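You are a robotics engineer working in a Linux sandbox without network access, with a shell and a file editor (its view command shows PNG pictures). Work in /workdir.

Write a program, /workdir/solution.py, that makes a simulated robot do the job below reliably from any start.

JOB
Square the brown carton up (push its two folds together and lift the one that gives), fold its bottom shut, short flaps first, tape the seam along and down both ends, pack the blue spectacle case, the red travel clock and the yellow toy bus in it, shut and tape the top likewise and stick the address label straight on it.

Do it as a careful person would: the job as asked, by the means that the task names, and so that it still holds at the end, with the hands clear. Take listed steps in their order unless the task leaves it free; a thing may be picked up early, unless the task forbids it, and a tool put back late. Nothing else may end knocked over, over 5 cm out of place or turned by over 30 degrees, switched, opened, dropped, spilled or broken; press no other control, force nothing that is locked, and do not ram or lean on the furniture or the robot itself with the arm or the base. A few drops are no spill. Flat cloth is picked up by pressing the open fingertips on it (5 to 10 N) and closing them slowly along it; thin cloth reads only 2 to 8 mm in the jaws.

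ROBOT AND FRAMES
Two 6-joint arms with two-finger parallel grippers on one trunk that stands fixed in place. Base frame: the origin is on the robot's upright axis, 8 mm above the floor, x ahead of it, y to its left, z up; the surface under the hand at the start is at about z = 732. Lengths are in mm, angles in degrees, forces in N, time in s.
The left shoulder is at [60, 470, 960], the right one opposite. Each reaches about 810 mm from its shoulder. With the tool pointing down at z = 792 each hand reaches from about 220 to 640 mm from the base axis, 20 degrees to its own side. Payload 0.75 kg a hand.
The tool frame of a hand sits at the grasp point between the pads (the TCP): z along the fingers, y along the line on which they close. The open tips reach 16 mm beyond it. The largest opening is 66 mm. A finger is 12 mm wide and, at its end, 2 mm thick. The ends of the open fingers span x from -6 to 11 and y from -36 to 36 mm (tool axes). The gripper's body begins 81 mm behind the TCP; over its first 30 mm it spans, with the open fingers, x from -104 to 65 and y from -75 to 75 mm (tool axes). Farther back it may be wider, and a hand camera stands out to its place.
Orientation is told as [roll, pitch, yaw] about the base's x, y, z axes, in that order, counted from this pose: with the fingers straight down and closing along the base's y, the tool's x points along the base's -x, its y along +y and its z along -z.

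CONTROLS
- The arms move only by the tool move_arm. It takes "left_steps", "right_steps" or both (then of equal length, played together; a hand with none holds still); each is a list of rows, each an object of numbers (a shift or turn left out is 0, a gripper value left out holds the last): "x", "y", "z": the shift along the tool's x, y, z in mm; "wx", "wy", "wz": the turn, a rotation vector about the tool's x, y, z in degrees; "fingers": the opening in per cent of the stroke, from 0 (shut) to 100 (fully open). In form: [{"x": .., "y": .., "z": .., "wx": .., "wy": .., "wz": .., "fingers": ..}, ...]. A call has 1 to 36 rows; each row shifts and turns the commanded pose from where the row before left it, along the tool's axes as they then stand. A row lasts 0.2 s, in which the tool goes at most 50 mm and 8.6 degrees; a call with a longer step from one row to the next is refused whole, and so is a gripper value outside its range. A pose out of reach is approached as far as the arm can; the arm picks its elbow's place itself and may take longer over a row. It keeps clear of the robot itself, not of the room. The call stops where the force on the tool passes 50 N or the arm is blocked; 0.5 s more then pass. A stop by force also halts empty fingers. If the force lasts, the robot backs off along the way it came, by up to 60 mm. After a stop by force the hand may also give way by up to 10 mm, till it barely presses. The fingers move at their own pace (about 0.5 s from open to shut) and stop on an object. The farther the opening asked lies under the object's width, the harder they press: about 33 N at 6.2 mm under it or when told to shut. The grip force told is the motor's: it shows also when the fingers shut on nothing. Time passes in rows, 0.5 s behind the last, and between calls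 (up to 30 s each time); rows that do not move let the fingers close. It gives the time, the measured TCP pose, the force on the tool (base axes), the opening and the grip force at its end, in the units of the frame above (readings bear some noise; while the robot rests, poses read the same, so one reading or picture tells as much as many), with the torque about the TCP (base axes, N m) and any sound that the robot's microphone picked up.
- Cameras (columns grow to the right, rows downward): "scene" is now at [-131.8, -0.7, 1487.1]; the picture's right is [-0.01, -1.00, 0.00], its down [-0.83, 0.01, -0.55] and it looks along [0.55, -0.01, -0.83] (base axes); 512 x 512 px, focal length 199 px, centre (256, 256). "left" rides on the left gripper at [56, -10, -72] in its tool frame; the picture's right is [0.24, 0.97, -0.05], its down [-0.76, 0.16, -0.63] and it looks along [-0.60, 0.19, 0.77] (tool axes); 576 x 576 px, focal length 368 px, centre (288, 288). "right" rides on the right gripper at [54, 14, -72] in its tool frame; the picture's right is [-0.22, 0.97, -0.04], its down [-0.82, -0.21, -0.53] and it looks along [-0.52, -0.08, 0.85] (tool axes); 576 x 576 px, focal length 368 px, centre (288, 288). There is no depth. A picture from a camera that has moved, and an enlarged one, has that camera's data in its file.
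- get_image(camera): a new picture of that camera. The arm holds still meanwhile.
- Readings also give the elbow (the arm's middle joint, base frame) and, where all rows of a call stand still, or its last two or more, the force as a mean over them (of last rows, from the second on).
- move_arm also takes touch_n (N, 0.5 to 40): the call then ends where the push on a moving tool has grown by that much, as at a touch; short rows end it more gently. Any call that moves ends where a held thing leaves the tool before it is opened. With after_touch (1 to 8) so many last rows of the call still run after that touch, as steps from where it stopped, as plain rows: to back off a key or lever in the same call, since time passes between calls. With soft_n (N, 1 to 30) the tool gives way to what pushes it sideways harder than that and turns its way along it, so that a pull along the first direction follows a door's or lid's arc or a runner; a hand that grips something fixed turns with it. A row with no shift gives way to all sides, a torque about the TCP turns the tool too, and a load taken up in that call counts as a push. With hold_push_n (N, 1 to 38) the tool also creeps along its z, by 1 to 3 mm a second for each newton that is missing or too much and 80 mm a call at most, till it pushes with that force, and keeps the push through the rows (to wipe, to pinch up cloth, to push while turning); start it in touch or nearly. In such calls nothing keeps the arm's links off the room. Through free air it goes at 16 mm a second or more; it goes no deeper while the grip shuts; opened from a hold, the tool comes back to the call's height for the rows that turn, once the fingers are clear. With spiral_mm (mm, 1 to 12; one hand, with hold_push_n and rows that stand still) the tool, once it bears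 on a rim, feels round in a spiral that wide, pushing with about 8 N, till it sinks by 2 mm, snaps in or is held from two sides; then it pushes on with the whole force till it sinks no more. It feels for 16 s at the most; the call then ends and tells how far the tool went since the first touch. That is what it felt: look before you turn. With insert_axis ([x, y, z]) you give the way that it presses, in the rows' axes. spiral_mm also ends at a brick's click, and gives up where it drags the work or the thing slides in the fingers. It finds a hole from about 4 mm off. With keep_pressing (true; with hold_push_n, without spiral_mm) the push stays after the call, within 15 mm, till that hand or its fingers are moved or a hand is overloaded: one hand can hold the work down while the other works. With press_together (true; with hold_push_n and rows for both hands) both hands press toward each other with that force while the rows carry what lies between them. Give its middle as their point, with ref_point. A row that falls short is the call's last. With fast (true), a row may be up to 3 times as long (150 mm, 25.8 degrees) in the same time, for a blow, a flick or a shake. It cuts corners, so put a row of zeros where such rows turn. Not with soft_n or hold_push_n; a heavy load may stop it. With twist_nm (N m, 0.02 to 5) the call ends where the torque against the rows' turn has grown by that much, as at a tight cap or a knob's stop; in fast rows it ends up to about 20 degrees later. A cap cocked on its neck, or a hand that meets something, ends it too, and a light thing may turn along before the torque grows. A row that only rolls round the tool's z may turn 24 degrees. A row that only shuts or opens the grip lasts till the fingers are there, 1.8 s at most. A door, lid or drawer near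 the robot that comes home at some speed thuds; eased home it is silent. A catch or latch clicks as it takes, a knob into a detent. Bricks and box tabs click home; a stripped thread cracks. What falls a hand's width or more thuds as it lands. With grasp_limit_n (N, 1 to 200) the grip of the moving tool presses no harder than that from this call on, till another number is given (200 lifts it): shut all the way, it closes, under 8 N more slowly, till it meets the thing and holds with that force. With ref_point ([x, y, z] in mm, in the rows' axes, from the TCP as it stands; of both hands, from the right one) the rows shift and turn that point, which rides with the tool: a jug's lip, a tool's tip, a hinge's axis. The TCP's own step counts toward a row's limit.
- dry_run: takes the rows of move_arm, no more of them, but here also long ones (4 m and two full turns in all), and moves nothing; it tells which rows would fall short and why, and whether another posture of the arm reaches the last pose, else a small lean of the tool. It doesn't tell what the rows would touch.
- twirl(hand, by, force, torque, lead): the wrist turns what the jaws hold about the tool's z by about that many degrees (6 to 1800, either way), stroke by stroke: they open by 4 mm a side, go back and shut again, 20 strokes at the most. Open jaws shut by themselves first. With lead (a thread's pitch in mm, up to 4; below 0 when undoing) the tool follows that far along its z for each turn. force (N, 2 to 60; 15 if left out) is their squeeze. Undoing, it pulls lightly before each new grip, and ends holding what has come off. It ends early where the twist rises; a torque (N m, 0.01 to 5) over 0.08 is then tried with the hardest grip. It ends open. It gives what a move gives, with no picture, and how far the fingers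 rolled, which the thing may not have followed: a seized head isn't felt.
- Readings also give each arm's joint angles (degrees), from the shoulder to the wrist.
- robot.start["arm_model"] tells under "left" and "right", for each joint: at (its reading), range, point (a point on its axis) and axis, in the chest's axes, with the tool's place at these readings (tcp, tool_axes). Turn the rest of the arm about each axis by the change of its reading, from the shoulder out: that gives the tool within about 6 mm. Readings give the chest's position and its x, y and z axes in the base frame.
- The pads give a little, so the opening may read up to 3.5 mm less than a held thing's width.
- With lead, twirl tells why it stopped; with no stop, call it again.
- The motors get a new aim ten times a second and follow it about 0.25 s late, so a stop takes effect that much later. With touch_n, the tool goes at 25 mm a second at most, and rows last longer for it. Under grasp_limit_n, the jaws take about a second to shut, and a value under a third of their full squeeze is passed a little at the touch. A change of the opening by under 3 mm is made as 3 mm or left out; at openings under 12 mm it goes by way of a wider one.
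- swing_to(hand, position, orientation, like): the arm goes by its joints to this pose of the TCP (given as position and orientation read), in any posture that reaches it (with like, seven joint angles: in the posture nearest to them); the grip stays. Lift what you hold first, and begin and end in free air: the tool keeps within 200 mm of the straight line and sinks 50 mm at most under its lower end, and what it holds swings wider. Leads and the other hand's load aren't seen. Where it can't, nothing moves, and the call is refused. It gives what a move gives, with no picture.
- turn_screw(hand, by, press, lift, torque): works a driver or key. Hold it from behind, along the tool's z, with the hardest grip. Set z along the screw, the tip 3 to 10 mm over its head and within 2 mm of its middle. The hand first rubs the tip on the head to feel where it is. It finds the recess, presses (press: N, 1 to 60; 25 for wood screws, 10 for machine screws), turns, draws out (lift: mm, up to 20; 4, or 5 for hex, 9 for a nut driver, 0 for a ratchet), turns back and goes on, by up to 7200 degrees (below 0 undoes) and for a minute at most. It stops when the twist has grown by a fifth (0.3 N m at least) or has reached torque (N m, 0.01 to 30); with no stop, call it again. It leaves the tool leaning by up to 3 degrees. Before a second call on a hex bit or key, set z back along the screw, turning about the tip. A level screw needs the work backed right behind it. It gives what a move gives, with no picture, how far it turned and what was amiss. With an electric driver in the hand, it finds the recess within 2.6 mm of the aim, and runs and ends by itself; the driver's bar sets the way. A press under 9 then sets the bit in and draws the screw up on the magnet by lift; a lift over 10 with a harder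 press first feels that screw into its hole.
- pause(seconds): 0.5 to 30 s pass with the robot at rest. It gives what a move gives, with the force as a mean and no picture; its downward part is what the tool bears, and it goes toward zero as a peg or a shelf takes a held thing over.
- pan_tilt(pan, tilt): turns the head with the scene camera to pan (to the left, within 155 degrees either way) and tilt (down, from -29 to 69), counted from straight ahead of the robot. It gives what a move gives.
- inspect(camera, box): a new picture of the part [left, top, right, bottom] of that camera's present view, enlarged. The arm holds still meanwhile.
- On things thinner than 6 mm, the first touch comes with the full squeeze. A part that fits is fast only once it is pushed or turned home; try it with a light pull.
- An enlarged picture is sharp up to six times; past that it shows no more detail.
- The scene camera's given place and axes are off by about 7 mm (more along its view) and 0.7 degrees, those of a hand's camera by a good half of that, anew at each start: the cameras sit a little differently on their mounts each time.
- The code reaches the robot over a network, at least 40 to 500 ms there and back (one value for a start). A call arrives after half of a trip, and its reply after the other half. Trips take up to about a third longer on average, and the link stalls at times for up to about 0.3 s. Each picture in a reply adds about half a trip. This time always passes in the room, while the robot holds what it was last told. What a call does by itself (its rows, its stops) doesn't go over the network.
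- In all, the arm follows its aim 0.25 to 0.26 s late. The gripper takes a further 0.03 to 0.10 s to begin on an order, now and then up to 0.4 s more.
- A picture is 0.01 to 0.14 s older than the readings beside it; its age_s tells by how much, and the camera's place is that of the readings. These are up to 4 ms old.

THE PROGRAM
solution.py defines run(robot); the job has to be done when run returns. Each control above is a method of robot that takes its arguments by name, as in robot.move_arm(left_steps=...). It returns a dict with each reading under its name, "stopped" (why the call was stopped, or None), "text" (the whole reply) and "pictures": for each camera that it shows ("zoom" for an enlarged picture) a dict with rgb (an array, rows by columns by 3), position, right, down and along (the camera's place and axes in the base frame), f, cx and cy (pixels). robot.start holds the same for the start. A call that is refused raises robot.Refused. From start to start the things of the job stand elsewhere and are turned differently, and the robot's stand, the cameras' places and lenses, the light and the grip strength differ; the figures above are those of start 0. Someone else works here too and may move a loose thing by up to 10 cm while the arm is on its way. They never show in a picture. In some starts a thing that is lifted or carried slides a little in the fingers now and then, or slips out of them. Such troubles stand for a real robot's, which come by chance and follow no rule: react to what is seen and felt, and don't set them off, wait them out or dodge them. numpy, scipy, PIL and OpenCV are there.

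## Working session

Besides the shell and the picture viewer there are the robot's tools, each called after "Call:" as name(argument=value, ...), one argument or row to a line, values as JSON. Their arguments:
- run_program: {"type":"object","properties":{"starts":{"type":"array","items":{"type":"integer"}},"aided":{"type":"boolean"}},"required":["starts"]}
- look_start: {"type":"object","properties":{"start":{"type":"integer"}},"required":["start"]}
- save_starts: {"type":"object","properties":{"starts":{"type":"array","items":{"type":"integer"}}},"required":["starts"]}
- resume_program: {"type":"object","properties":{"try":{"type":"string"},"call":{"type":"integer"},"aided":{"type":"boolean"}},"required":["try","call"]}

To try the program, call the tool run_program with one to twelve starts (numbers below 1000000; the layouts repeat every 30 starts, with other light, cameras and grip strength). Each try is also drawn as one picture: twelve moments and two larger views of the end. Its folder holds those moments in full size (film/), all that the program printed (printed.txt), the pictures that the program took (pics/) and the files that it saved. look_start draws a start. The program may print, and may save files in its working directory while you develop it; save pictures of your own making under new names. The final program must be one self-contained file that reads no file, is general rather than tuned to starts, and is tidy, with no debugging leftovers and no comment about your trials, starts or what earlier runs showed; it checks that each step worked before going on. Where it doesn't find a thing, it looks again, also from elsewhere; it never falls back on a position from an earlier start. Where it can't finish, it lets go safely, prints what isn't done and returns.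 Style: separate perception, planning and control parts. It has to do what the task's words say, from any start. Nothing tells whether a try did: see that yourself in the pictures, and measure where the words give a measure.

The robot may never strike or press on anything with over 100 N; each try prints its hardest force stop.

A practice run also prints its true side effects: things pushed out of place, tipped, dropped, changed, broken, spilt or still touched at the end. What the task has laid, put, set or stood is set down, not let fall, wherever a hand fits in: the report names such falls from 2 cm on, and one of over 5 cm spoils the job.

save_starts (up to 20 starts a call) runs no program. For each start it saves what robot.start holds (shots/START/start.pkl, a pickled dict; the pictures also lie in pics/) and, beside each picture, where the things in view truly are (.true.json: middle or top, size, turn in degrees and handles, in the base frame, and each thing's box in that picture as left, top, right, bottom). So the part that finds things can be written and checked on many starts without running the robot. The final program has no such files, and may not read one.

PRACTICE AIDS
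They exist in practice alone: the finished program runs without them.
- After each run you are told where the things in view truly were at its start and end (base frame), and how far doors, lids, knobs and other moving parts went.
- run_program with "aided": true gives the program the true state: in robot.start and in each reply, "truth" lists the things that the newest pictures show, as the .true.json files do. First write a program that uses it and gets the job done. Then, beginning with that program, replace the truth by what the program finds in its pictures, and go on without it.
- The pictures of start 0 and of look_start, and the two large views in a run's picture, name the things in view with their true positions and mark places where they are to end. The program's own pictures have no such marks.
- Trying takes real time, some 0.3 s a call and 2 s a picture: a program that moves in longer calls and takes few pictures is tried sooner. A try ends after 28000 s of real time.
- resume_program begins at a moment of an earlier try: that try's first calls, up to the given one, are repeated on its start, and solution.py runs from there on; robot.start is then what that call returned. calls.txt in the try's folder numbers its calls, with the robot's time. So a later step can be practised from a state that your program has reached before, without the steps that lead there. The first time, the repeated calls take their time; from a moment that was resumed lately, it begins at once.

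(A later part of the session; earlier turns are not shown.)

```bash
cd /workdir && tail -32 runs/062_start29/log.txt; cat dev/x2.py | head -50; ls runs/062_start29 | head -50; cat dev/s.sh
```

```text
#321 t=870 view look_at_carton<_look2 bbf=90 btf=90 bw=91 ftf=90 ltf=90 lw=89 rtf=90 rw=89 [426.0, -30.0, 800.0] -45.0 90
  carton q=0.33 len=1270 [325, -131, 801] yaw -45.1 corner 89.2 [90, 90, 90, 90]
#322 t=870 view colours_in<seam_is_taped bbf=90 btf=90 bw=91 ftf=90 ltf=90 lw=89 rtf=90 rw=89 [426.0, -30.0, 800.0] -45.0 90
tape [38, 37, 38, 40, 39, 38, 39, 40, 39, 40, 40, 41, 43, 46, 46, 45, 46, 47, 47, 47, 47, 49, 49, 46, 46, 46, 48, 48, 49, 47, 48, 50, 52]
#324 set_down R [495,-488,781] sf[0,0,-2] F[-1,0,-2] w22
#325 set_down R [494,-488,776] sf[1,0,-2] F[-1,0,-3] w22
#326 set_down R [495,-488,771] sf[-1,0,-3] F[-1,0,-2] w22
#327 set_down R [497,-489,768] sf[-2,1,-4] F[-3,0,0] w22
#328 release R [498,-489,768] sf[-3,1,-4] F[0,0,2] w22
#329 release R [497,-489,767] sf[-3,1,-4] F[-1,0,0] w54
#330 withdraw R [493,-489,836] sf[2,1,-2] F[0,0,-2] w54
#332 t=898 view finder<look_for  [426.0, -30.0, 800.0] -45.0 90
== tape_top done #332 t=898
#333 t=898 view look_at_carton<_look2  [426.0, -30.0, 800.0] -45.0 90
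  carton q=0.32 len=1267 [325, -131, 801] yaw -45.3 corner 89.2 [90, 90, 90, 90]
#334 t=898 view finder<look_for  [426.0, -30.0, 800.0] -45.0 90
#337 take_label L [461,133,820] sf[1,-1,1] F[-1,2,1] w30
#338 take_label L [463,132,830] sf[-1,1,-9] F[-10,8,14] w0
#339 take_label L [441,134,895] sf[1,0,2] F[1,-1,-2] w0
== take_label done #339 t=921
#341 stick_label L [363,-41,862] sf[-1,2,-5] F[-1,1,4] w0
#343 wipe R [391,-66,865] sf[0,-1,-2] F[1,1,1] w36
#344 wipe R [378,-58,853] sf[2,1,1] F[0,1,0] w36
#345 stick_label L [363,-41,861] sf[-1,2,-5] F[0,0,0] w10
#346 stick_label L [313,11,926] sf[0,0,1] F[1,-1,-2] w8
#347 wipe R [393,-69,852] sf[-2,2,2] F[3,0,4] w36
#348 wipe R [391,-65,919] sf[0,-2,-4] F[0,0,-2] w36
#352 t=975 view look_at_carton<_look2  [378.0, 33.0, 800.0] -36.0 90
  carton q=0.30 len=1291 [293, -83, 801] yaw -36.0 corner 88.5 [90, 90, 90, 90]
#353 t=975 view look_at_label<stick_label  [378.0, 33.0, 800.0] -36.0 90
label None
== stick_label done #353 t=975
def x_short(j):
    c=j.scene.carton; ways=plan_short_flaps(c,j.scene.boxes()).option
    j.travel_both({s:w[0] for s,w in ways.items()})
    for k in range(1,10):
        _move(j.rig,step=9,**{s:w[k] for s,w in ways.items()})
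        log(k,*[f"{s[0]} {f0(c.rim.local(a.tip))} sf{f0(a.shortfall@c.rim.R)} F{f0(a.force@c.rim.R)} push{f0(a.push@c.rim.R)} w{a.width:.0f}" for s,a in j.arms.items()])
        if k>2: j.rig.view(c.middle,220)
calls.txt
cp_265.pkl
cp_272.pkl
cp_275.pkl
cp_282.pkl
cp_285.pkl
cp_290.pkl
cp_291.pkl
cp_293.pkl
cp_299.pkl
cp_301.pkl
cp_319.pkl
cp_320.pkl
cp_321.pkl
cp_331.pkl
cp_332.pkl
cp_333.pkl
cp_351.pkl
cp_352.pkl
cp_shut_top.pkl
cp_stick_label.pkl
cp_take_label.pkl
cp_tape_top.pkl
film
film.png
log.txt
p266.fit
p266_look_at_carton.pkl
p266_look_at_carton.png
p273.fit
p273_look_at_carton.pkl
p273_look_at_carton.png
p276.fit
p276_look_at_carton.pkl
p276_look_at_carton.png
p283.fit
p283_look_at_carton.pkl
p283_look_at_carton.png
p286.fit
p286_look_at_carton.pkl
p286_look_at_carton.png
p291.fit
p291_look_at_carton.pkl
p291_look_at_carton.png
p292_finder.pkl
p292_finder.png
p294_finder.pkl
p294_finder.png
p300_look_at_gun.pkl
p300_look_at_gun.png
#!/bin/bash
# short log without the truth's angles
bash /workdir/dev/l.sh "$@" | sed 's/ [a-z]*f=[-0-9]*//g; s/ [a-z]w=[0-9]*//g; s/<<lambda>//; s/colours_in<//' | grep -v '^  File'
```

```bash
cd /workdir && cat src/e_things.py | sed -n 1,75p; python3 - <<'E'
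import pickle,glob
d=pickle.load(open(sorted(glob.glob('runs/062_start29/p334*.pkl'))[0],'rb'))
for k,v in d['truth'].items():
    if 'label' in k or 'feed' in k: print(v)
print(d['table'])
E
```

```text
# ======================================================================================
# Perception: the rigid things on the table
# ======================================================================================

def rounded_block(low, high, radius):
    octant = np.array([unit(v) for v in itertools.product((0, 1), repeat=3) if any(v)])
    signs = box_corners((-1, -1, -1), (1, 1, 1))
    inner = box_corners(np.add(low, radius), np.subtract(high, radius))
    return (inner[:, None] + radius * signs[:, None] * octant).reshape(-1, 3)


def drum(x, y, radius, *heights):
    turn = np.arange(0, 360, 15)
    return np.vstack([np.column_stack([x + radius * cos(turn), y + radius * sin(turn), 0 * turn + z]) for z in heights])


class Kind:
    """What a thing looks like: convex solids in its own frame (origin on the table), and coloured spots."""

    def __init__(self, name, solids, spots, yaws, least, varies=False):
        self.name, self.solids, self.yaws, self.least, self.varies = name, solids, yaws, least, varies
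        self.spots = {colour: np.array(points, float) for colour, points in spots.items()}
        self.low, self.high = np.vstack(solids).min(0) * (1, 1, 0), np.vstack(solids).max(0)
        self.spacing = float(np.clip(norm(self.high - self.low) / 22, 5, 30))


CASE = Kind('spectacle case', [rounded_block((-76, -27.4, 0), (76, 27.4, 36), 14)],
            {'blue': grid((-55, -20, 20, 55), (-14, 14), (34,))}, np.arange(-90, 90, 10), 0.75, varies=True)
CLOCK = Kind('travel clock', [drum(0, 0, 23.5, 26), rounded_block((-27.3, -27.3, 0), (27.3, 27.3, 26), 5)],
             {'pale': drum(0, 0, 14, 26)[::4], 'red': grid((-23, 23), (-23, 23), (24,))},
             np.arange(-45, 45, 15), 0.7, varies=True)
BUS = Kind('toy bus', [drum(x, 9, 9, 17, 21) @ rot_x(90).T for x in (-30, 30)]
           + [rounded_block((-50, -18.5, 6), (50, 18.5, 40), 4)],
           {'dark': grid((-33, -27, 27, 33), (-20,), (9,)), 'warm': grid((-35, 0, 35), (-9, 9), (40,))},
           np.arange(-180, 180, 10), 0.8, varies=True)
ROLLER = vec(293, -30, 31)
ROLLER_RADIUS = 13.0
GUN_GRIP = vec(105, 0, 29)
GUN_FRAME = box_corners((120, -45, 0), (300, 10, 58))
GUN = Kind('tape gun', [drum(184, 29, 38, 56), drum(184, 29, 53.5, 6, 55), drum(*ROLLER[:2], 12.5, 56),
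                        rounded_block((0, -13, 11), (127, 13, 47), 6)],
           {'red': [(x, 0, 40) for x in (20, 60, 100)] + drum(184, 29, 25, 56)[::5].tolist()},
           np.arange(-180, 180, 6), 0.75)
LABEL_LENGTH, LABEL_WIDTH, FEEDER_HEIGHT = 114.0, 76.0, 75.0
LABEL = Kind('address label', [grid((-57, 57), (-38, 38), (FEEDER_HEIGHT,))],
             {'pale': grid((-50, -10, 15, 50), (-32, 32), (FEEDER_HEIGHT,)),
              'dark': grid((0, 40, 66), (-47, 47), (FEEDER_HEIGHT,))}, np.arange(-80, 81, 8), 0.9)
LEAFLET = Kind('leaflet', [np.array([(x, y, z) for x, z in ((0, 3), (124, 265)) for y in (-210, 210)], float)],
               {'pale': [(124 * t, y, 265 * t) for t in (0.1, 0.35, 0.6) for y in (-190, 0, 190)]},
               np.arange(-40, 41, 4), 0.7)
TABLE = Kind('table', [grid((-350, 350), (-625, 625), (0,))], {}, np.arange(-24, 25, 1), 0.08)


class Thing(namedtuple('Thing', 'kind pose stretch score')):
    """A thing as found: where it lies, and how much longer, wider and higher it is than its kind."""

    def solids(self):
        return [self.pose.at(solid * self.stretch) for solid in self.kind.solids]

    def lines(self, picture):
        return silhouettes(picture, self.solids(), self.kind.spacing)

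    @property
    def size(self):
        return (self.kind.high - self.kind.low) * self.stretch

    @property
    def box(self):
        return Box(self.pose, self.kind.low * self.stretch, self.kind.high * self.stretch)

    def boxes(self):
        if self.kind is not GUN:
            return [self.box]
        return [Box(self.pose, solid.min(0) * (1, 1, 0), solid.max(0)) for solid in GUN.solids[1:] + [GUN_FRAME]]

{'name': 'address label', 'centre': [498.0, 134.0, 823.0], 'size': [76.0, 114.0, 0.0], 'yaw': -90.0, 'tilt': 0, 'foot_top_z': [822.0, 824.0]}
746.7599853976525
```

```bash
cd /workdir && cat > dev/xlib.py <<'E'
def snap(j,cam,tag,point=None,reach=80):
    r=j.rig.robot.get_image(camera=cam); p=Picture.from_reply(r['pictures'][cam])
    if point is not None:
        half=int(np.clip(reach*p.scale(point),30,p.rgb.shape[0]/2)); l,t=np.clip(p.project(point).astype(int)-half,0,p.rgb.shape[0]-2*half).tolist()
        r=j.rig.robot.inspect(camera=cam,box=[l,t,l+2*half,t+2*half]); p=Picture.from_reply(r['pictures']['zoom'])
    Image.fromarray(p.rgb).save(f'p{j.rig.robot.n:03d}_{cam}_{tag}.png')
    L=j.rig.robot.T.get('address label',{}); C=j.rig.robot.T.get('brown carton',{})
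    log(f'#{j.rig.robot.n} snap',tag,L.get('centre'),L.get('yaw'),L.get('tilt'),L.get('foot_top_z'),C.get('centre'),C.get('yaw'))
def watch(j,point,dist,facings,leans=(80,70,60,50),hs=(0,30,60,100)):
    room=Room('right',j.scene.boxes()+[j.scene.carton.box,j.scene.top()]+j.arms['left'].boxes())
    opts=[tip_pose(point-dist*rot_z(f)@EX+h*UP,tool_axes(f,l,r)) for h,f,(l,r) in around(hs,facings,[(l,180) for l in leans]+[(l-20,0) for l in leans])]
    c=room.choose(opts); log('watch',c.slack,f0(c.option.p)); j.travel('right',c.option)
E
cat > dev/x3.py <<'E'
def x_take(j):
    carton=j.look_over(j.scene.carton); j.find(LABEL)
    near, before, pinch, *lifted = plan_label(j.scene, carton, j.scene.boxes()).option[0]
    log('label',f1(j.scene.things[LABEL].pose.p),j.scene.things[LABEL].pose.yaw,'pinch',f1(pinch.at(TIP)),f1(pinch.R.T))
    j.travel('left', near, 30)
    j.rig.move(step=6, left=[before, pinch])
    t=pinch.at(TIP)
    watch(j,t,150,(90,80,70),hs=(60,80,100))
    snap(j,'right','open',t,70); snap(j,'left','open')
    for w in (20,10,0):
        j.rig.grip(left=w)
        snap(j,'right',f'w{w}',t,70)
    snap(j,'left','shut')
    j.rig.move(step=6, left=lifted)
    snap(j,'right','up',j.arms['left'].tip,130)
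    j.park('right')
def x_stick(j):
    self=j
    carton, boxes = self.scene.carton, self.scene.boxes()
    above, *arc = plan_label(self.scene, carton, boxes).option[1]
    axes = plan_wiping(carton, boxes).option
    t=carton.rim.at(LABEL_PLACE)
    self.arms['left'].load = Load([Box(upright(0, 0, 0, 0), vec(-45, -30, 0), vec(45, 30, 115))], 0.0, TIP, TIP)
    self.travel('left', above)
    self.arms['left'].load = NO_LOAD
    watch(j,t,130,(45,55,65,75),hs=(0,20,40,60))
    for k,a in enumerate(arc):
        self.rig.move(step=5, left=a)
        if k in (0,3): snap(j,'right',f'arc{k}',t,100)
E
python3 build.py x_take,x_stick '062*' tape_top dev/xlib.py dev/x3.py
```

```text
/workdir/runs/062_start29 ['#332']
```

Call:
resume_program(
  try="062_start29",
  call=332,
  aided=true,
)

```text
start 29: the program ran to its end; ended at 966 s after 33 calls; force stops 0; side effects: wj label is still touched; picture: runs/063_start29/film.png
truly, at the start (base frame, mm): brown carton middle [493.0, -97.0, 750.0], turned -91.0 degrees; blue spectacle case middle [300.0, 330.0, 767.0], turned -109.0 degrees; brown carton inside top [448.0, -97.0, 821.0], turned -91.0 degrees; red travel clock middle [663.0, 160.0, 760.0], turned -93.0 degrees; yellow toy bus middle [334.0, 182.0, 767.0], turned -160.0 degrees; address label middle [498.0, 134.0, 823.0], turned -90.0 degrees; brown carton front bottom flap middle [407.0, -96.0, 750.0], turned to 0.0 degrees (shut 90.0, open 0.0); brown carton left bottom flap middle [411.0, -61.0, 756.0], turned to 0.0 degrees (shut 90.0, open 0.0); brown carton back bottom flap middle [405.0, -236.0, 758.0], turned to 0.0 degrees (shut 90.0, open 0.0); label feeder middle [523.0, 134.0, 785.0], turned -90.0 degrees; brown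 carton left wall middle [493.0, -62.0, 756.0], turned to 2.0 degrees (shut 90.0, open 0.0); brown carton back wall middle [491.0, -237.0, 758.0], turned to 178.0 degrees (shut 90.0, open 0.0); brown carton left top flap middle [576.0, -63.0, 756.0], turned to 0.0 degrees (shut 90.0, open 0.0); brown carton front top flap middle [579.0, -98.0, 750.0], turned to 0.0 degrees (shut 90.0, open 0.0); brown carton back top flap middle [578.0, -238.0, 758.0], turned to 0.0 degrees (shut 90.0, open 0.0); red tape gun middle [515.0, -452.0, 777.0], turned 31.0 degrees
truly, at the end (base frame, mm): brown carton middle [427.0, -30.0, 800.0], turned -44.0 degrees; address label middle [386.0, -68.0, 861.0], turned -135.0 degrees; brown carton front top flap middle [402.0, -56.0, 851.0], turned to 90.2 degrees (shut 90.0, open 0.0); brown carton back top flap middle [352.0, -108.0, 851.0], turned to 90.2 degrees (shut 90.0, open 0.0); brown carton left wall middle [300.0, -7.0, 800.0], turned to 89.4 degrees (shut 90.0, open 0.0); brown carton back wall middle [327.0, -134.0, 800.0], turned to 90.6 degrees (shut 90.0, open 0.0); brown carton right top flap middle [427.0, -132.0, 847.0], turned to 89.9 degrees (shut 90.0, open 0.0); brown carton back bottom flap middle [352.0, -108.0, 750.0], turned to 90.0 degrees (shut 90.0, open 0.0); label feeder middle [524.0, 134.0, 785.0], turned -90.0 degrees; red tape gun middle [516.0, -457.0, 777.0], turned 30.0 degrees
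truly, parts that move: brown carton front bottom flap turns from 90 (shut) to 0 (open) degrees: 0 at the start, 0 to 0 on the way, 0 at the end; brown carton left bottom flap turns from 90 (shut) to 0 (open) degrees: 0 at the start, 0 to 0 on the way, 0 at the end; brown carton back bottom flap turns from 90 (shut) to 0 (open) degrees: 0 at the start, 0 to 90.2 on the way, 90 at the end; brown carton left wall turns from 90 (shut) to 0 (open) degrees: 2 at the start, 2 to 89.4 on the way, 89.4 at the end; brown carton back wall turns from 90 (shut) to 0 (open) degrees: 178 at the start, 90.6 to 178 on the way, 90.6 at the end; brown carton left top flap turns from 90 (shut) to 0 (open) degrees: 0 at the start, 0 to 158 on the way, 90.3 at the end; brown carton front top flap turns from 90 (shut) to 0 (open) degrees: 0 at the start, -33.4 to 90.2 on the way, 90.2 at the end; brown carton back top flap turns from 90 (shut) to 0 (open) degrees: 0 at the start, -33.8 to 90.2 on the way, 90.2 at the end
```

```bash
cd /workdir && cat runs/063*/log.txt | cut -c1-200; python3 dev/mont.py 3 500 runs/063*/p*_right_*.png runs/063*/p*_left_*.png
```

```text
#333 t=899 view look_at_carton<_look2  [426.0, -30.0, 800.0] -45.0 90
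  carton q=0.36 len=1266 [325, -131, 801] yaw -45.1 corner 89.2 [90, 90, 90, 90]
#334 t=899 view finder<look_for  [426.0, -30.0, 800.0] -45.0 90
label [502.0, 132.4, 746.8] -0.5999999999999943 pinch [462.0, 132.8, 820.8] [[-0.0, -1.0, -0.0], [-0.4, 0.0, -0.9], [0.9, -0.0, -0.4]]
#337 x_take L [461,133,820] sf[1,0,1] F[-1,2,0] w30
watch 1.1233025038434714 [462, -29, 892]
#340 snap open [498.0, 134.0, 823.0] -90.0 0 [822.0, 824.0] [426.0, -30.0, 800.0] -45.0
#341 snap open [498.0, 134.0, 823.0] -90.0 0 [822.0, 824.0] [426.0, -30.0, 800.0] -45.0
#342 x_take L [461,133,820] sf[1,0,1] F[-1,2,1] w20
#344 snap w20 [498.0, 134.0, 823.0] -90.0 0 [822.0, 824.0] [426.0, -30.0, 800.0] -45.0
#345 x_take L [461,133,820] sf[1,0,1] F[-2,1,1] w10
#347 snap w10 [498.0, 134.0, 823.0] -90.0 0 [822.0, 824.0] [426.0, -30.0, 800.0] -45.0
#348 x_take L [464,133,830] sf[-2,0,-9] F[-6,5,10] w0
#350 snap w0 [499.0, 134.0, 830.0] -90.0 0 [823.0, 838.0] [426.0, -30.0, 800.0] -45.0
#351 snap shut [499.0, 134.0, 830.0] -90.0 0 [823.0, 838.0] [426.0, -30.0, 800.0] -45.0
#352 x_take L [442,131,897] sf[0,2,-1] F[1,-2,-1] w0
#354 snap up [468.0, 132.0, 874.0] -91.0 39 [841.0, 907.0] [426.0, -30.0, 800.0] -45.0
== x_take done #355 t=944
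watch 0.6367202431163932 [306, -187, 874]
#358 x_stick L [371,-49,905] sf[1,1,1] F[0,0,1] w0
#360 snap arc0 [389.0, -71.0, 882.0] -135.0 34 [852.0, 912.0] [426.0, -30.0, 800.0] -45.0
#361 x_stick L [367,-44,890] sf[-1,1,0] F[1,0,0] w0
#362 x_stick L [363,-42,874] sf[0,2,0] F[0,0,1] w0
#363 x_stick L [363,-41,862] sf[-1,3,-5] F[0,2,4] w0
#365 snap arc3 [386.0, -68.0, 861.0] -135.0 1 [852.0, 869.0] [427.0, -30.0, 800.0] -44.0
== x_stick done #365 t=964
```

View /workdir/tmp/m.png

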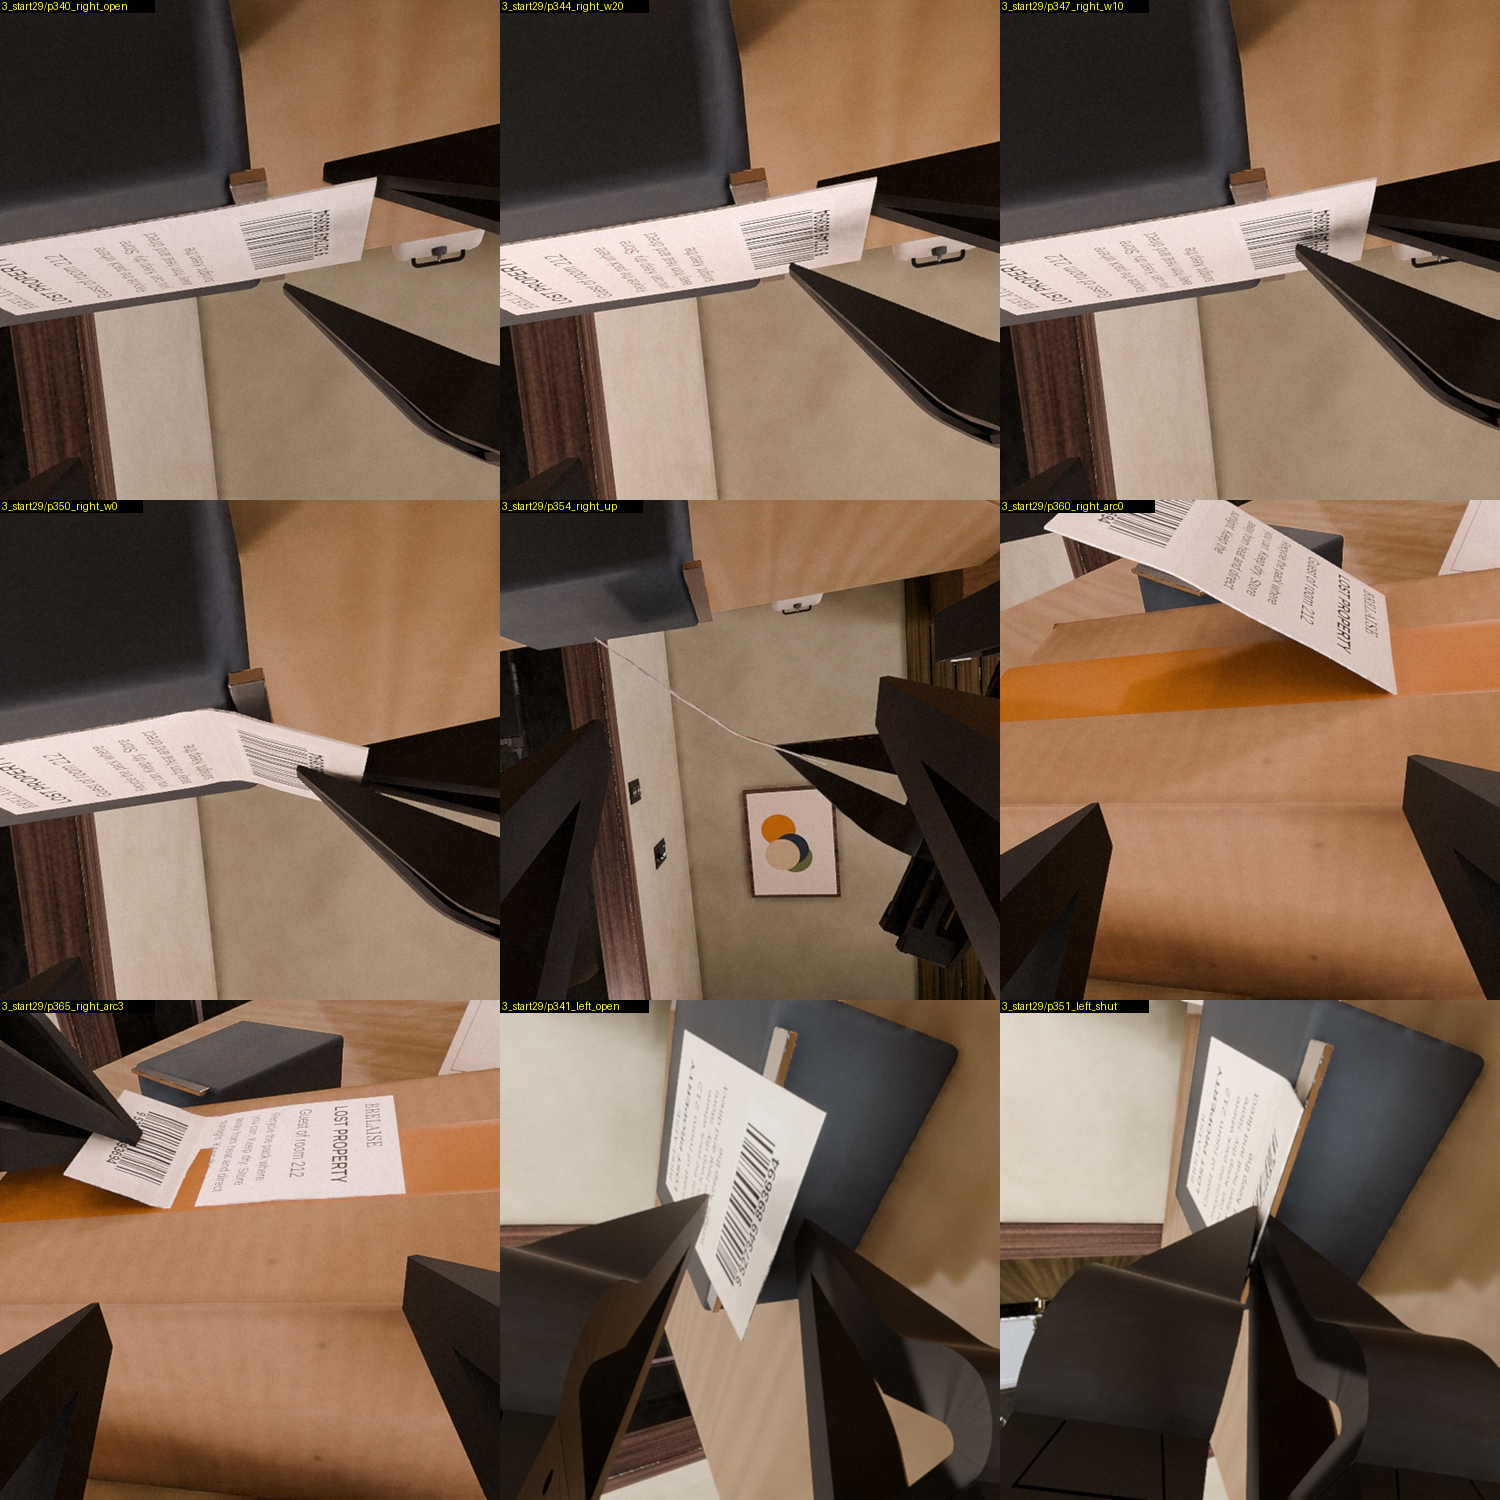

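```bash
cd /workdir && cat > dev/x4.py <<'E'
def st(j,tag):
    c=j.scene.carton
    log(tag,*[f"{s[0]} {f0(c.rim.local(a.tip)-LABEL_PLACE)} sf{f0(a.shortfall@c.rim.R)} F{f0(a.force@c.rim.R)} w{a.width:.0f}" for s,a in j.arms.items()])
def x_press(j):
    self=j
    carton, boxes = self.scene.carton, self.scene.boxes()
    axes = plan_wiping(carton, boxes).option
    log(f1(axes.T))
    def at(x,h,f=0): return Goal(tip_pose(carton.rim.at(LABEL_PLACE + (x, 0, h)), axes),44,-f*UP)
    self.travel('right', at(38,50).pose, 44)
    for x in (38,-10):
        _move(j.rig,step=8,rest=2,right=[at(x,10),at(x,0),at(x,0,10)]); st(j,f'dab{x}'); snap(j,'right',f'dab{x}')
        if x>0: _move(j.rig,step=8,right=[at(x,0),at(x,10)])
def x_pull(j):
    carton=j.scene.carton
    j.rig.grip(left=9); st(j,'open'); snap(j,'left','open')
    p=j.arms['left'].aim
    for k in (6,12,18,24,32,40):
        _move(j.rig,step=4,left=p.shifted(carton.base.R@vec(-k,0,0))); st(j,f'pull{k}'); snap(j,'left',f'pull{k}')
E
python3 build.py x_press,x_pull '063*' x_stick dev/xlib.py dev/x4.py
```

```text
/workdir/runs/063_start29 ['#365']
```

Call:
resume_program(
  try="063_start29",
  call=365,
  aided=true,
)

```text
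start 29: the program ran to its end; ended at 1001 s after 21 calls; force stops 0; side effects: wj label is still touched; wj carton front top is still touched; picture: runs/064_start29/film.png
truly, at the start (base frame, mm): brown carton middle [493.0, -97.0, 750.0], turned -91.0 degrees; blue spectacle case middle [300.0, 330.0, 767.0], turned -109.0 degrees; brown carton inside top [448.0, -97.0, 821.0], turned -91.0 degrees; red travel clock middle [663.0, 160.0, 760.0], turned -93.0 degrees; yellow toy bus middle [334.0, 182.0, 767.0], turned -160.0 degrees; address label middle [498.0, 134.0, 823.0], turned -90.0 degrees; brown carton front bottom flap middle [407.0, -96.0, 750.0], turned to 0.0 degrees (shut 90.0, open 0.0); brown carton left bottom flap middle [411.0, -61.0, 756.0], turned to 0.0 degrees (shut 90.0, open 0.0); brown carton back bottom flap middle [405.0, -236.0, 758.0], turned to 0.0 degrees (shut 90.0, open 0.0); label feeder middle [523.0, 134.0, 785.0], turned -90.0 degrees; brown carton left wall middle [493.0, -62.0, 756.0], turned to 2.0 degrees (shut 90.0, open 0.0); brown carton back wall middle [491.0, -237.0, 758.0], turned to 178.0 degrees (shut 90.0, open 0.0); brown carton left top flap middle [576.0, -63.0, 756.0], turned to 0.0 degrees (shut 90.0, open 0.0); brown carton front top flap middle [579.0, -98.0, 750.0], turned to 0.0 degrees (shut 90.0, open 0.0); brown carton back top flap middle [578.0, -238.0, 758.0], turned to 0.0 degrees (shut 90.0, open 0.0); red tape gun middle [515.0, -452.0, 777.0], turned 31.0 degrees
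truly, at the end (base frame, mm): brown carton middle [425.0, -30.0, 800.0], turned -44.0 degrees; address label middle [384.0, -66.0, 853.0], turned -135.0 degrees; brown carton front top flap middle [400.0, -55.0, 851.0], turned to 90.2 degrees (shut 90.0, open 0.0); brown carton left top flap middle [325.0, -32.0, 847.0], turned to 90.3 degrees (shut 90.0, open 0.0); brown carton back top flap middle [351.0, -108.0, 851.0], turned to 90.2 degrees (shut 90.0, open 0.0); brown carton left wall middle [299.0, -7.0, 800.0], turned to 89.4 degrees (shut 90.0, open 0.0); brown carton back wall middle [326.0, -134.0, 800.0], turned to 90.6 degrees (shut 90.0, open 0.0); brown carton back bottom flap middle [351.0, -108.0, 750.0], turned to 90.0 degrees (shut 90.0, open 0.0); brown carton right wall middle [452.0, -156.0, 800.0], turned to 89.4 degrees (shut 90.0, open 0.0); label feeder middle [524.0, 134.0, 785.0], turned -90.0 degrees; red tape gun middle [516.0, -457.0, 777.0], turned 30.0 degrees; parcel leaflet middle [817.0, -116.0, 881.0], turned -85.0 degrees
truly, parts that move: brown carton front bottom flap turns from 90 (shut) to 0 (open) degrees: 0 at the start, 0 to 0 on the way, 0 at the end; brown carton left bottom flap turns from 90 (shut) to 0 (open) degrees: 0 at the start, 0 to 0 on the way, 0 at the end; brown carton back bottom flap turns from 90 (shut) to 0 (open) degrees: 0 at the start, 0 to 90 on the way, 90 at the end; brown carton left wall turns from 90 (shut) to 0 (open) degrees: 2 at the start, 2 to 89.4 on the way, 89.4 at the end; brown carton back wall turns from 90 (shut) to 0 (open) degrees: 178 at the start, 90.6 to 178 on the way, 90.6 at the end; brown carton left top flap turns from 90 (shut) to 0 (open) degrees: 0 at the start,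 0 to 90.3 on the way, 90.3 at the end; brown carton front top flap turns from 90 (shut) to 0 (open) degrees: 0 at the start, 0 to 90.2 on the way, 90.2 at the end; brown carton back top flap turns from 90 (shut) to 0 (open) degrees: 0 at the start, 0 to 90.2 on the way, 90.2 at the end
```

```bash
cd /workdir && cat runs/064*/log.txt | cut -c1-200; python3 dev/mont.py 3 440 runs/064*/p*_*t_*.png
```

```text
[[-0.7, 0.7, 0.3], [0.7, 0.7, 0.0], [-0.2, 0.2, -1.0]]
dab38 l [-38, -1, 7] sf[-2, 1, -5] F[1, 0, 2] w0 r [38, -1, -1] sf[0, 1, 1] F[-1, 1, 6] w44
#369 snap dab38 [386.0, -68.0, 861.0] -135.0 1 [852.0, 869.0] None None
dab-10 l [-38, -1, 7] sf[-2, 1, -5] F[1, 0, 3] w0 r [-12, -1, -2] sf[2, 1, 2] F[0, 1, 8] w44
#372 snap dab-10 [386.0, -68.0, 861.0] -135.0 0 [852.0, 869.0] [426.0, -30.0, 800.0] -44.0
== x_press done #372 t=986
#373 x_pull L [362,-41,860] sf[0,2,-3] F[1,-1,2] w10
open l [-39, -2, 5] sf[-1, 2, -3] F[1, 0, 2] w10 r [-13, -1, -2] sf[3, 1, 2] F[-1, 2, 7] w44
#374 snap open [385.0, -67.0, 857.0] -135.0 0 [852.0, 861.0] [425.0, -30.0, 800.0] -44.0
pull6 l [-44, -1, 5] sf[-2, 1, -3] F[2, 0, -1] w10 r [-13, -1, -2] sf[3, 1, 2] F[0, 0, 8] w44
#376 snap pull6 [384.0, -67.0, 856.0] -135.0 0 [852.0, 860.0] [425.0, -30.0, 800.0] -44.0
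pull12 l [-50, 0, 5] sf[-2, 0, -3] F[3, -2, 0] w10 r [-13, -1, -2] sf[3, 1, 2] F[0, 1, 8] w44
#378 snap pull12 [384.0, -67.0, 855.0] -135.0 0 [852.0, 858.0] [425.0, -30.0, 800.0] -44.0
pull18 l [-56, 0, 5] sf[-2, 0, -3] F[3, -1, 0] w10 r [-13, -1, -2] sf[3, 1, 2] F[-1, 2, 8] w44
#380 snap pull18 [384.0, -66.0, 853.0] -135.0 0 [852.0, 853.0] [425.0, -30.0, 800.0] -44.0
pull24 l [-61, 0, 5] sf[-3, 0, -3] F[3, -1, 0] w10 r [-13, -1, -2] sf[3, 1, 2] F[0, 1, 7] w44
#382 snap pull24 [384.0, -66.0, 853.0] -135.0 0 [852.0, 853.0] [425.0, -30.0, 800.0] -44.0
pull32 l [-70, 1, 5] sf[-2, -1, -3] F[4, -1, 0] w10 r [-13, -1, -2] sf[3, 1, 2] F[1, 1, 8] w44
#384 snap pull32 [384.0, -66.0, 853.0] -135.0 0 [852.0, 853.0] [425.0, -30.0, 800.0] -44.0
pull40 l [-78, 0, 5] sf[-2, 0, -3] F[3, 0, 0] w10 r [-13, -1, -2] sf[3, 1, 2] F[1, 2, 9] w44
#386 snap pull40 [384.0, -66.0, 853.0] -135.0 0 [852.0, 853.0] [425.0, -30.0, 800.0] -44.0
== x_pull done #386 t=1001
```

View /workdir/tmp/m.png

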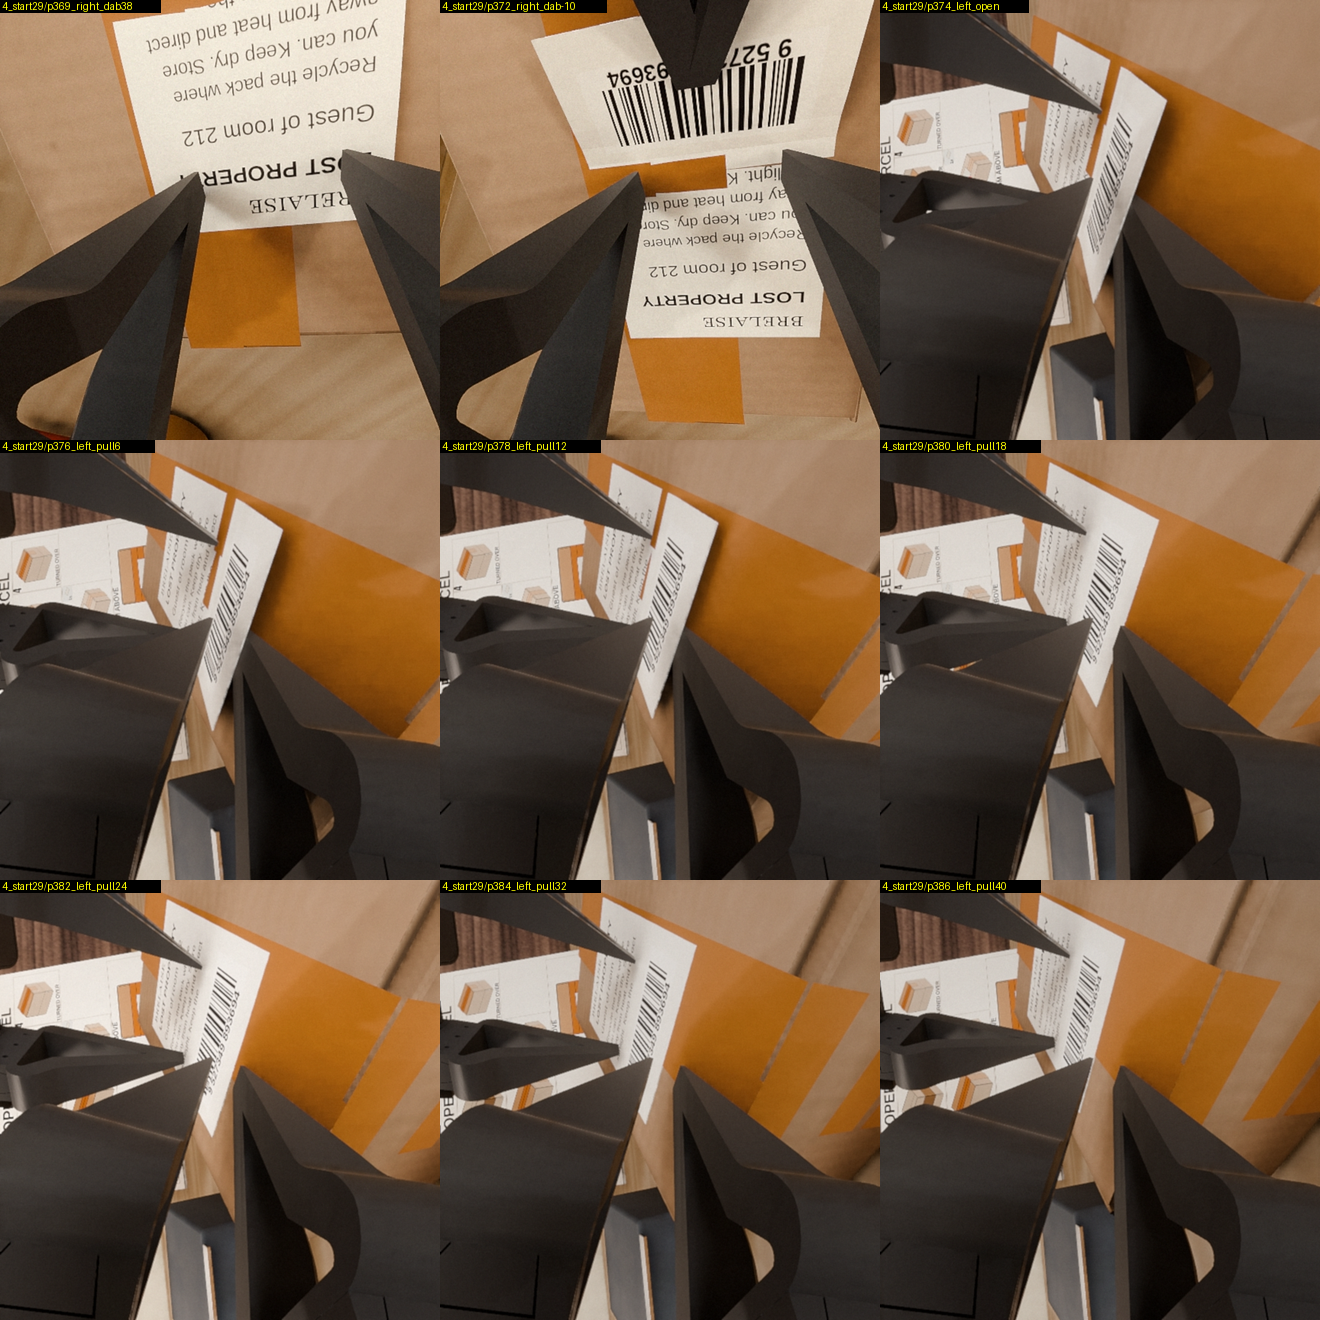

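```bash
cd /workdir && ls runs/064*/film; python3 - <<'E'
from PIL import Image
import glob
f=sorted(glob.glob('/workdir/runs/062*/film/*'))
print([(x.split('/')[-1],Image.open(x).size) for x in f[-3:]])
E
python3 dev/mont.py 2 800 $(ls runs/062*/film/* | tail -2)
```

```text
00_898s.png
01_898s.png
02_947s.png
03_947s.png
04_947s.png
05_947s.png
06_999s.png
07_999s.png
08_999s.png
09_999s.png
10_1001s.png
11_1001s.png
[('09_935s.png', (640, 400)), ('10_935s.png', (640, 400)), ('11_977s.png', (640, 400))]
```

View /workdir/tmp/m.png

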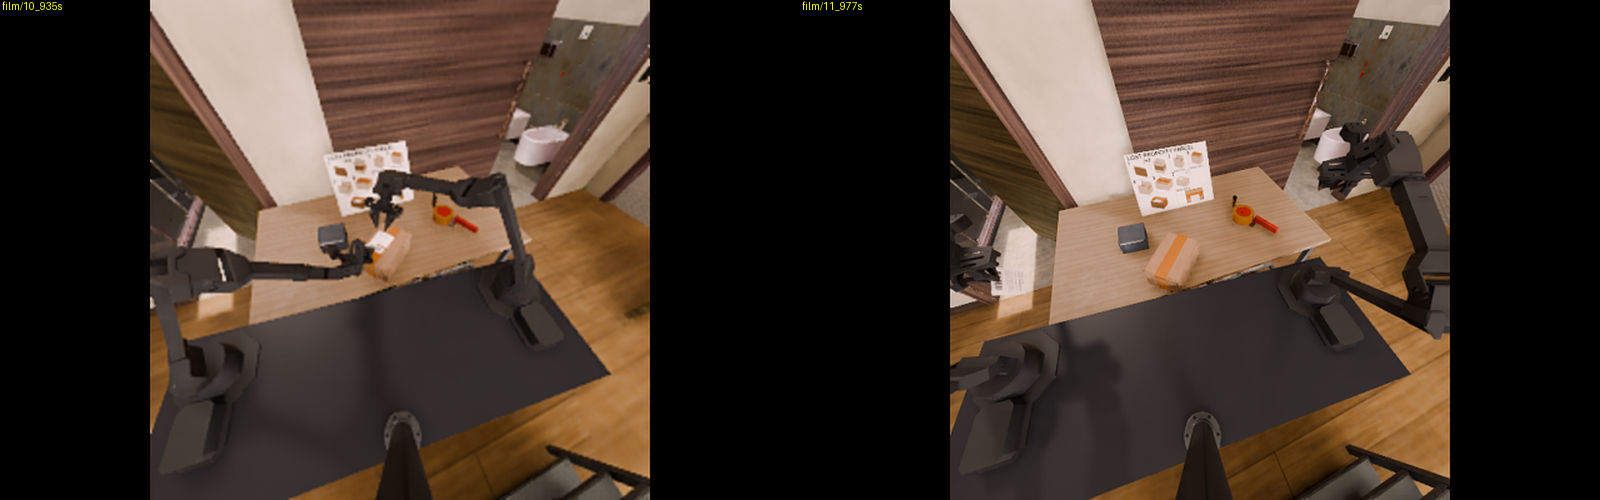

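```bash
cd /workdir && python3 - <<'E'
from PIL import Image
im=Image.open('/workdir/runs/062_start29/film.png'); print(im.size)
w,h=im.size
im.crop((0,int(h*0.52),w,h)).save('tmp/m.png')
E
ls tmp | head -30
```

```text
(1280, 1000)
_all.py
fake
g.py
m.png
m1.png
maps.png
starts0.png
starts1.png
starts2.png
t.py
```

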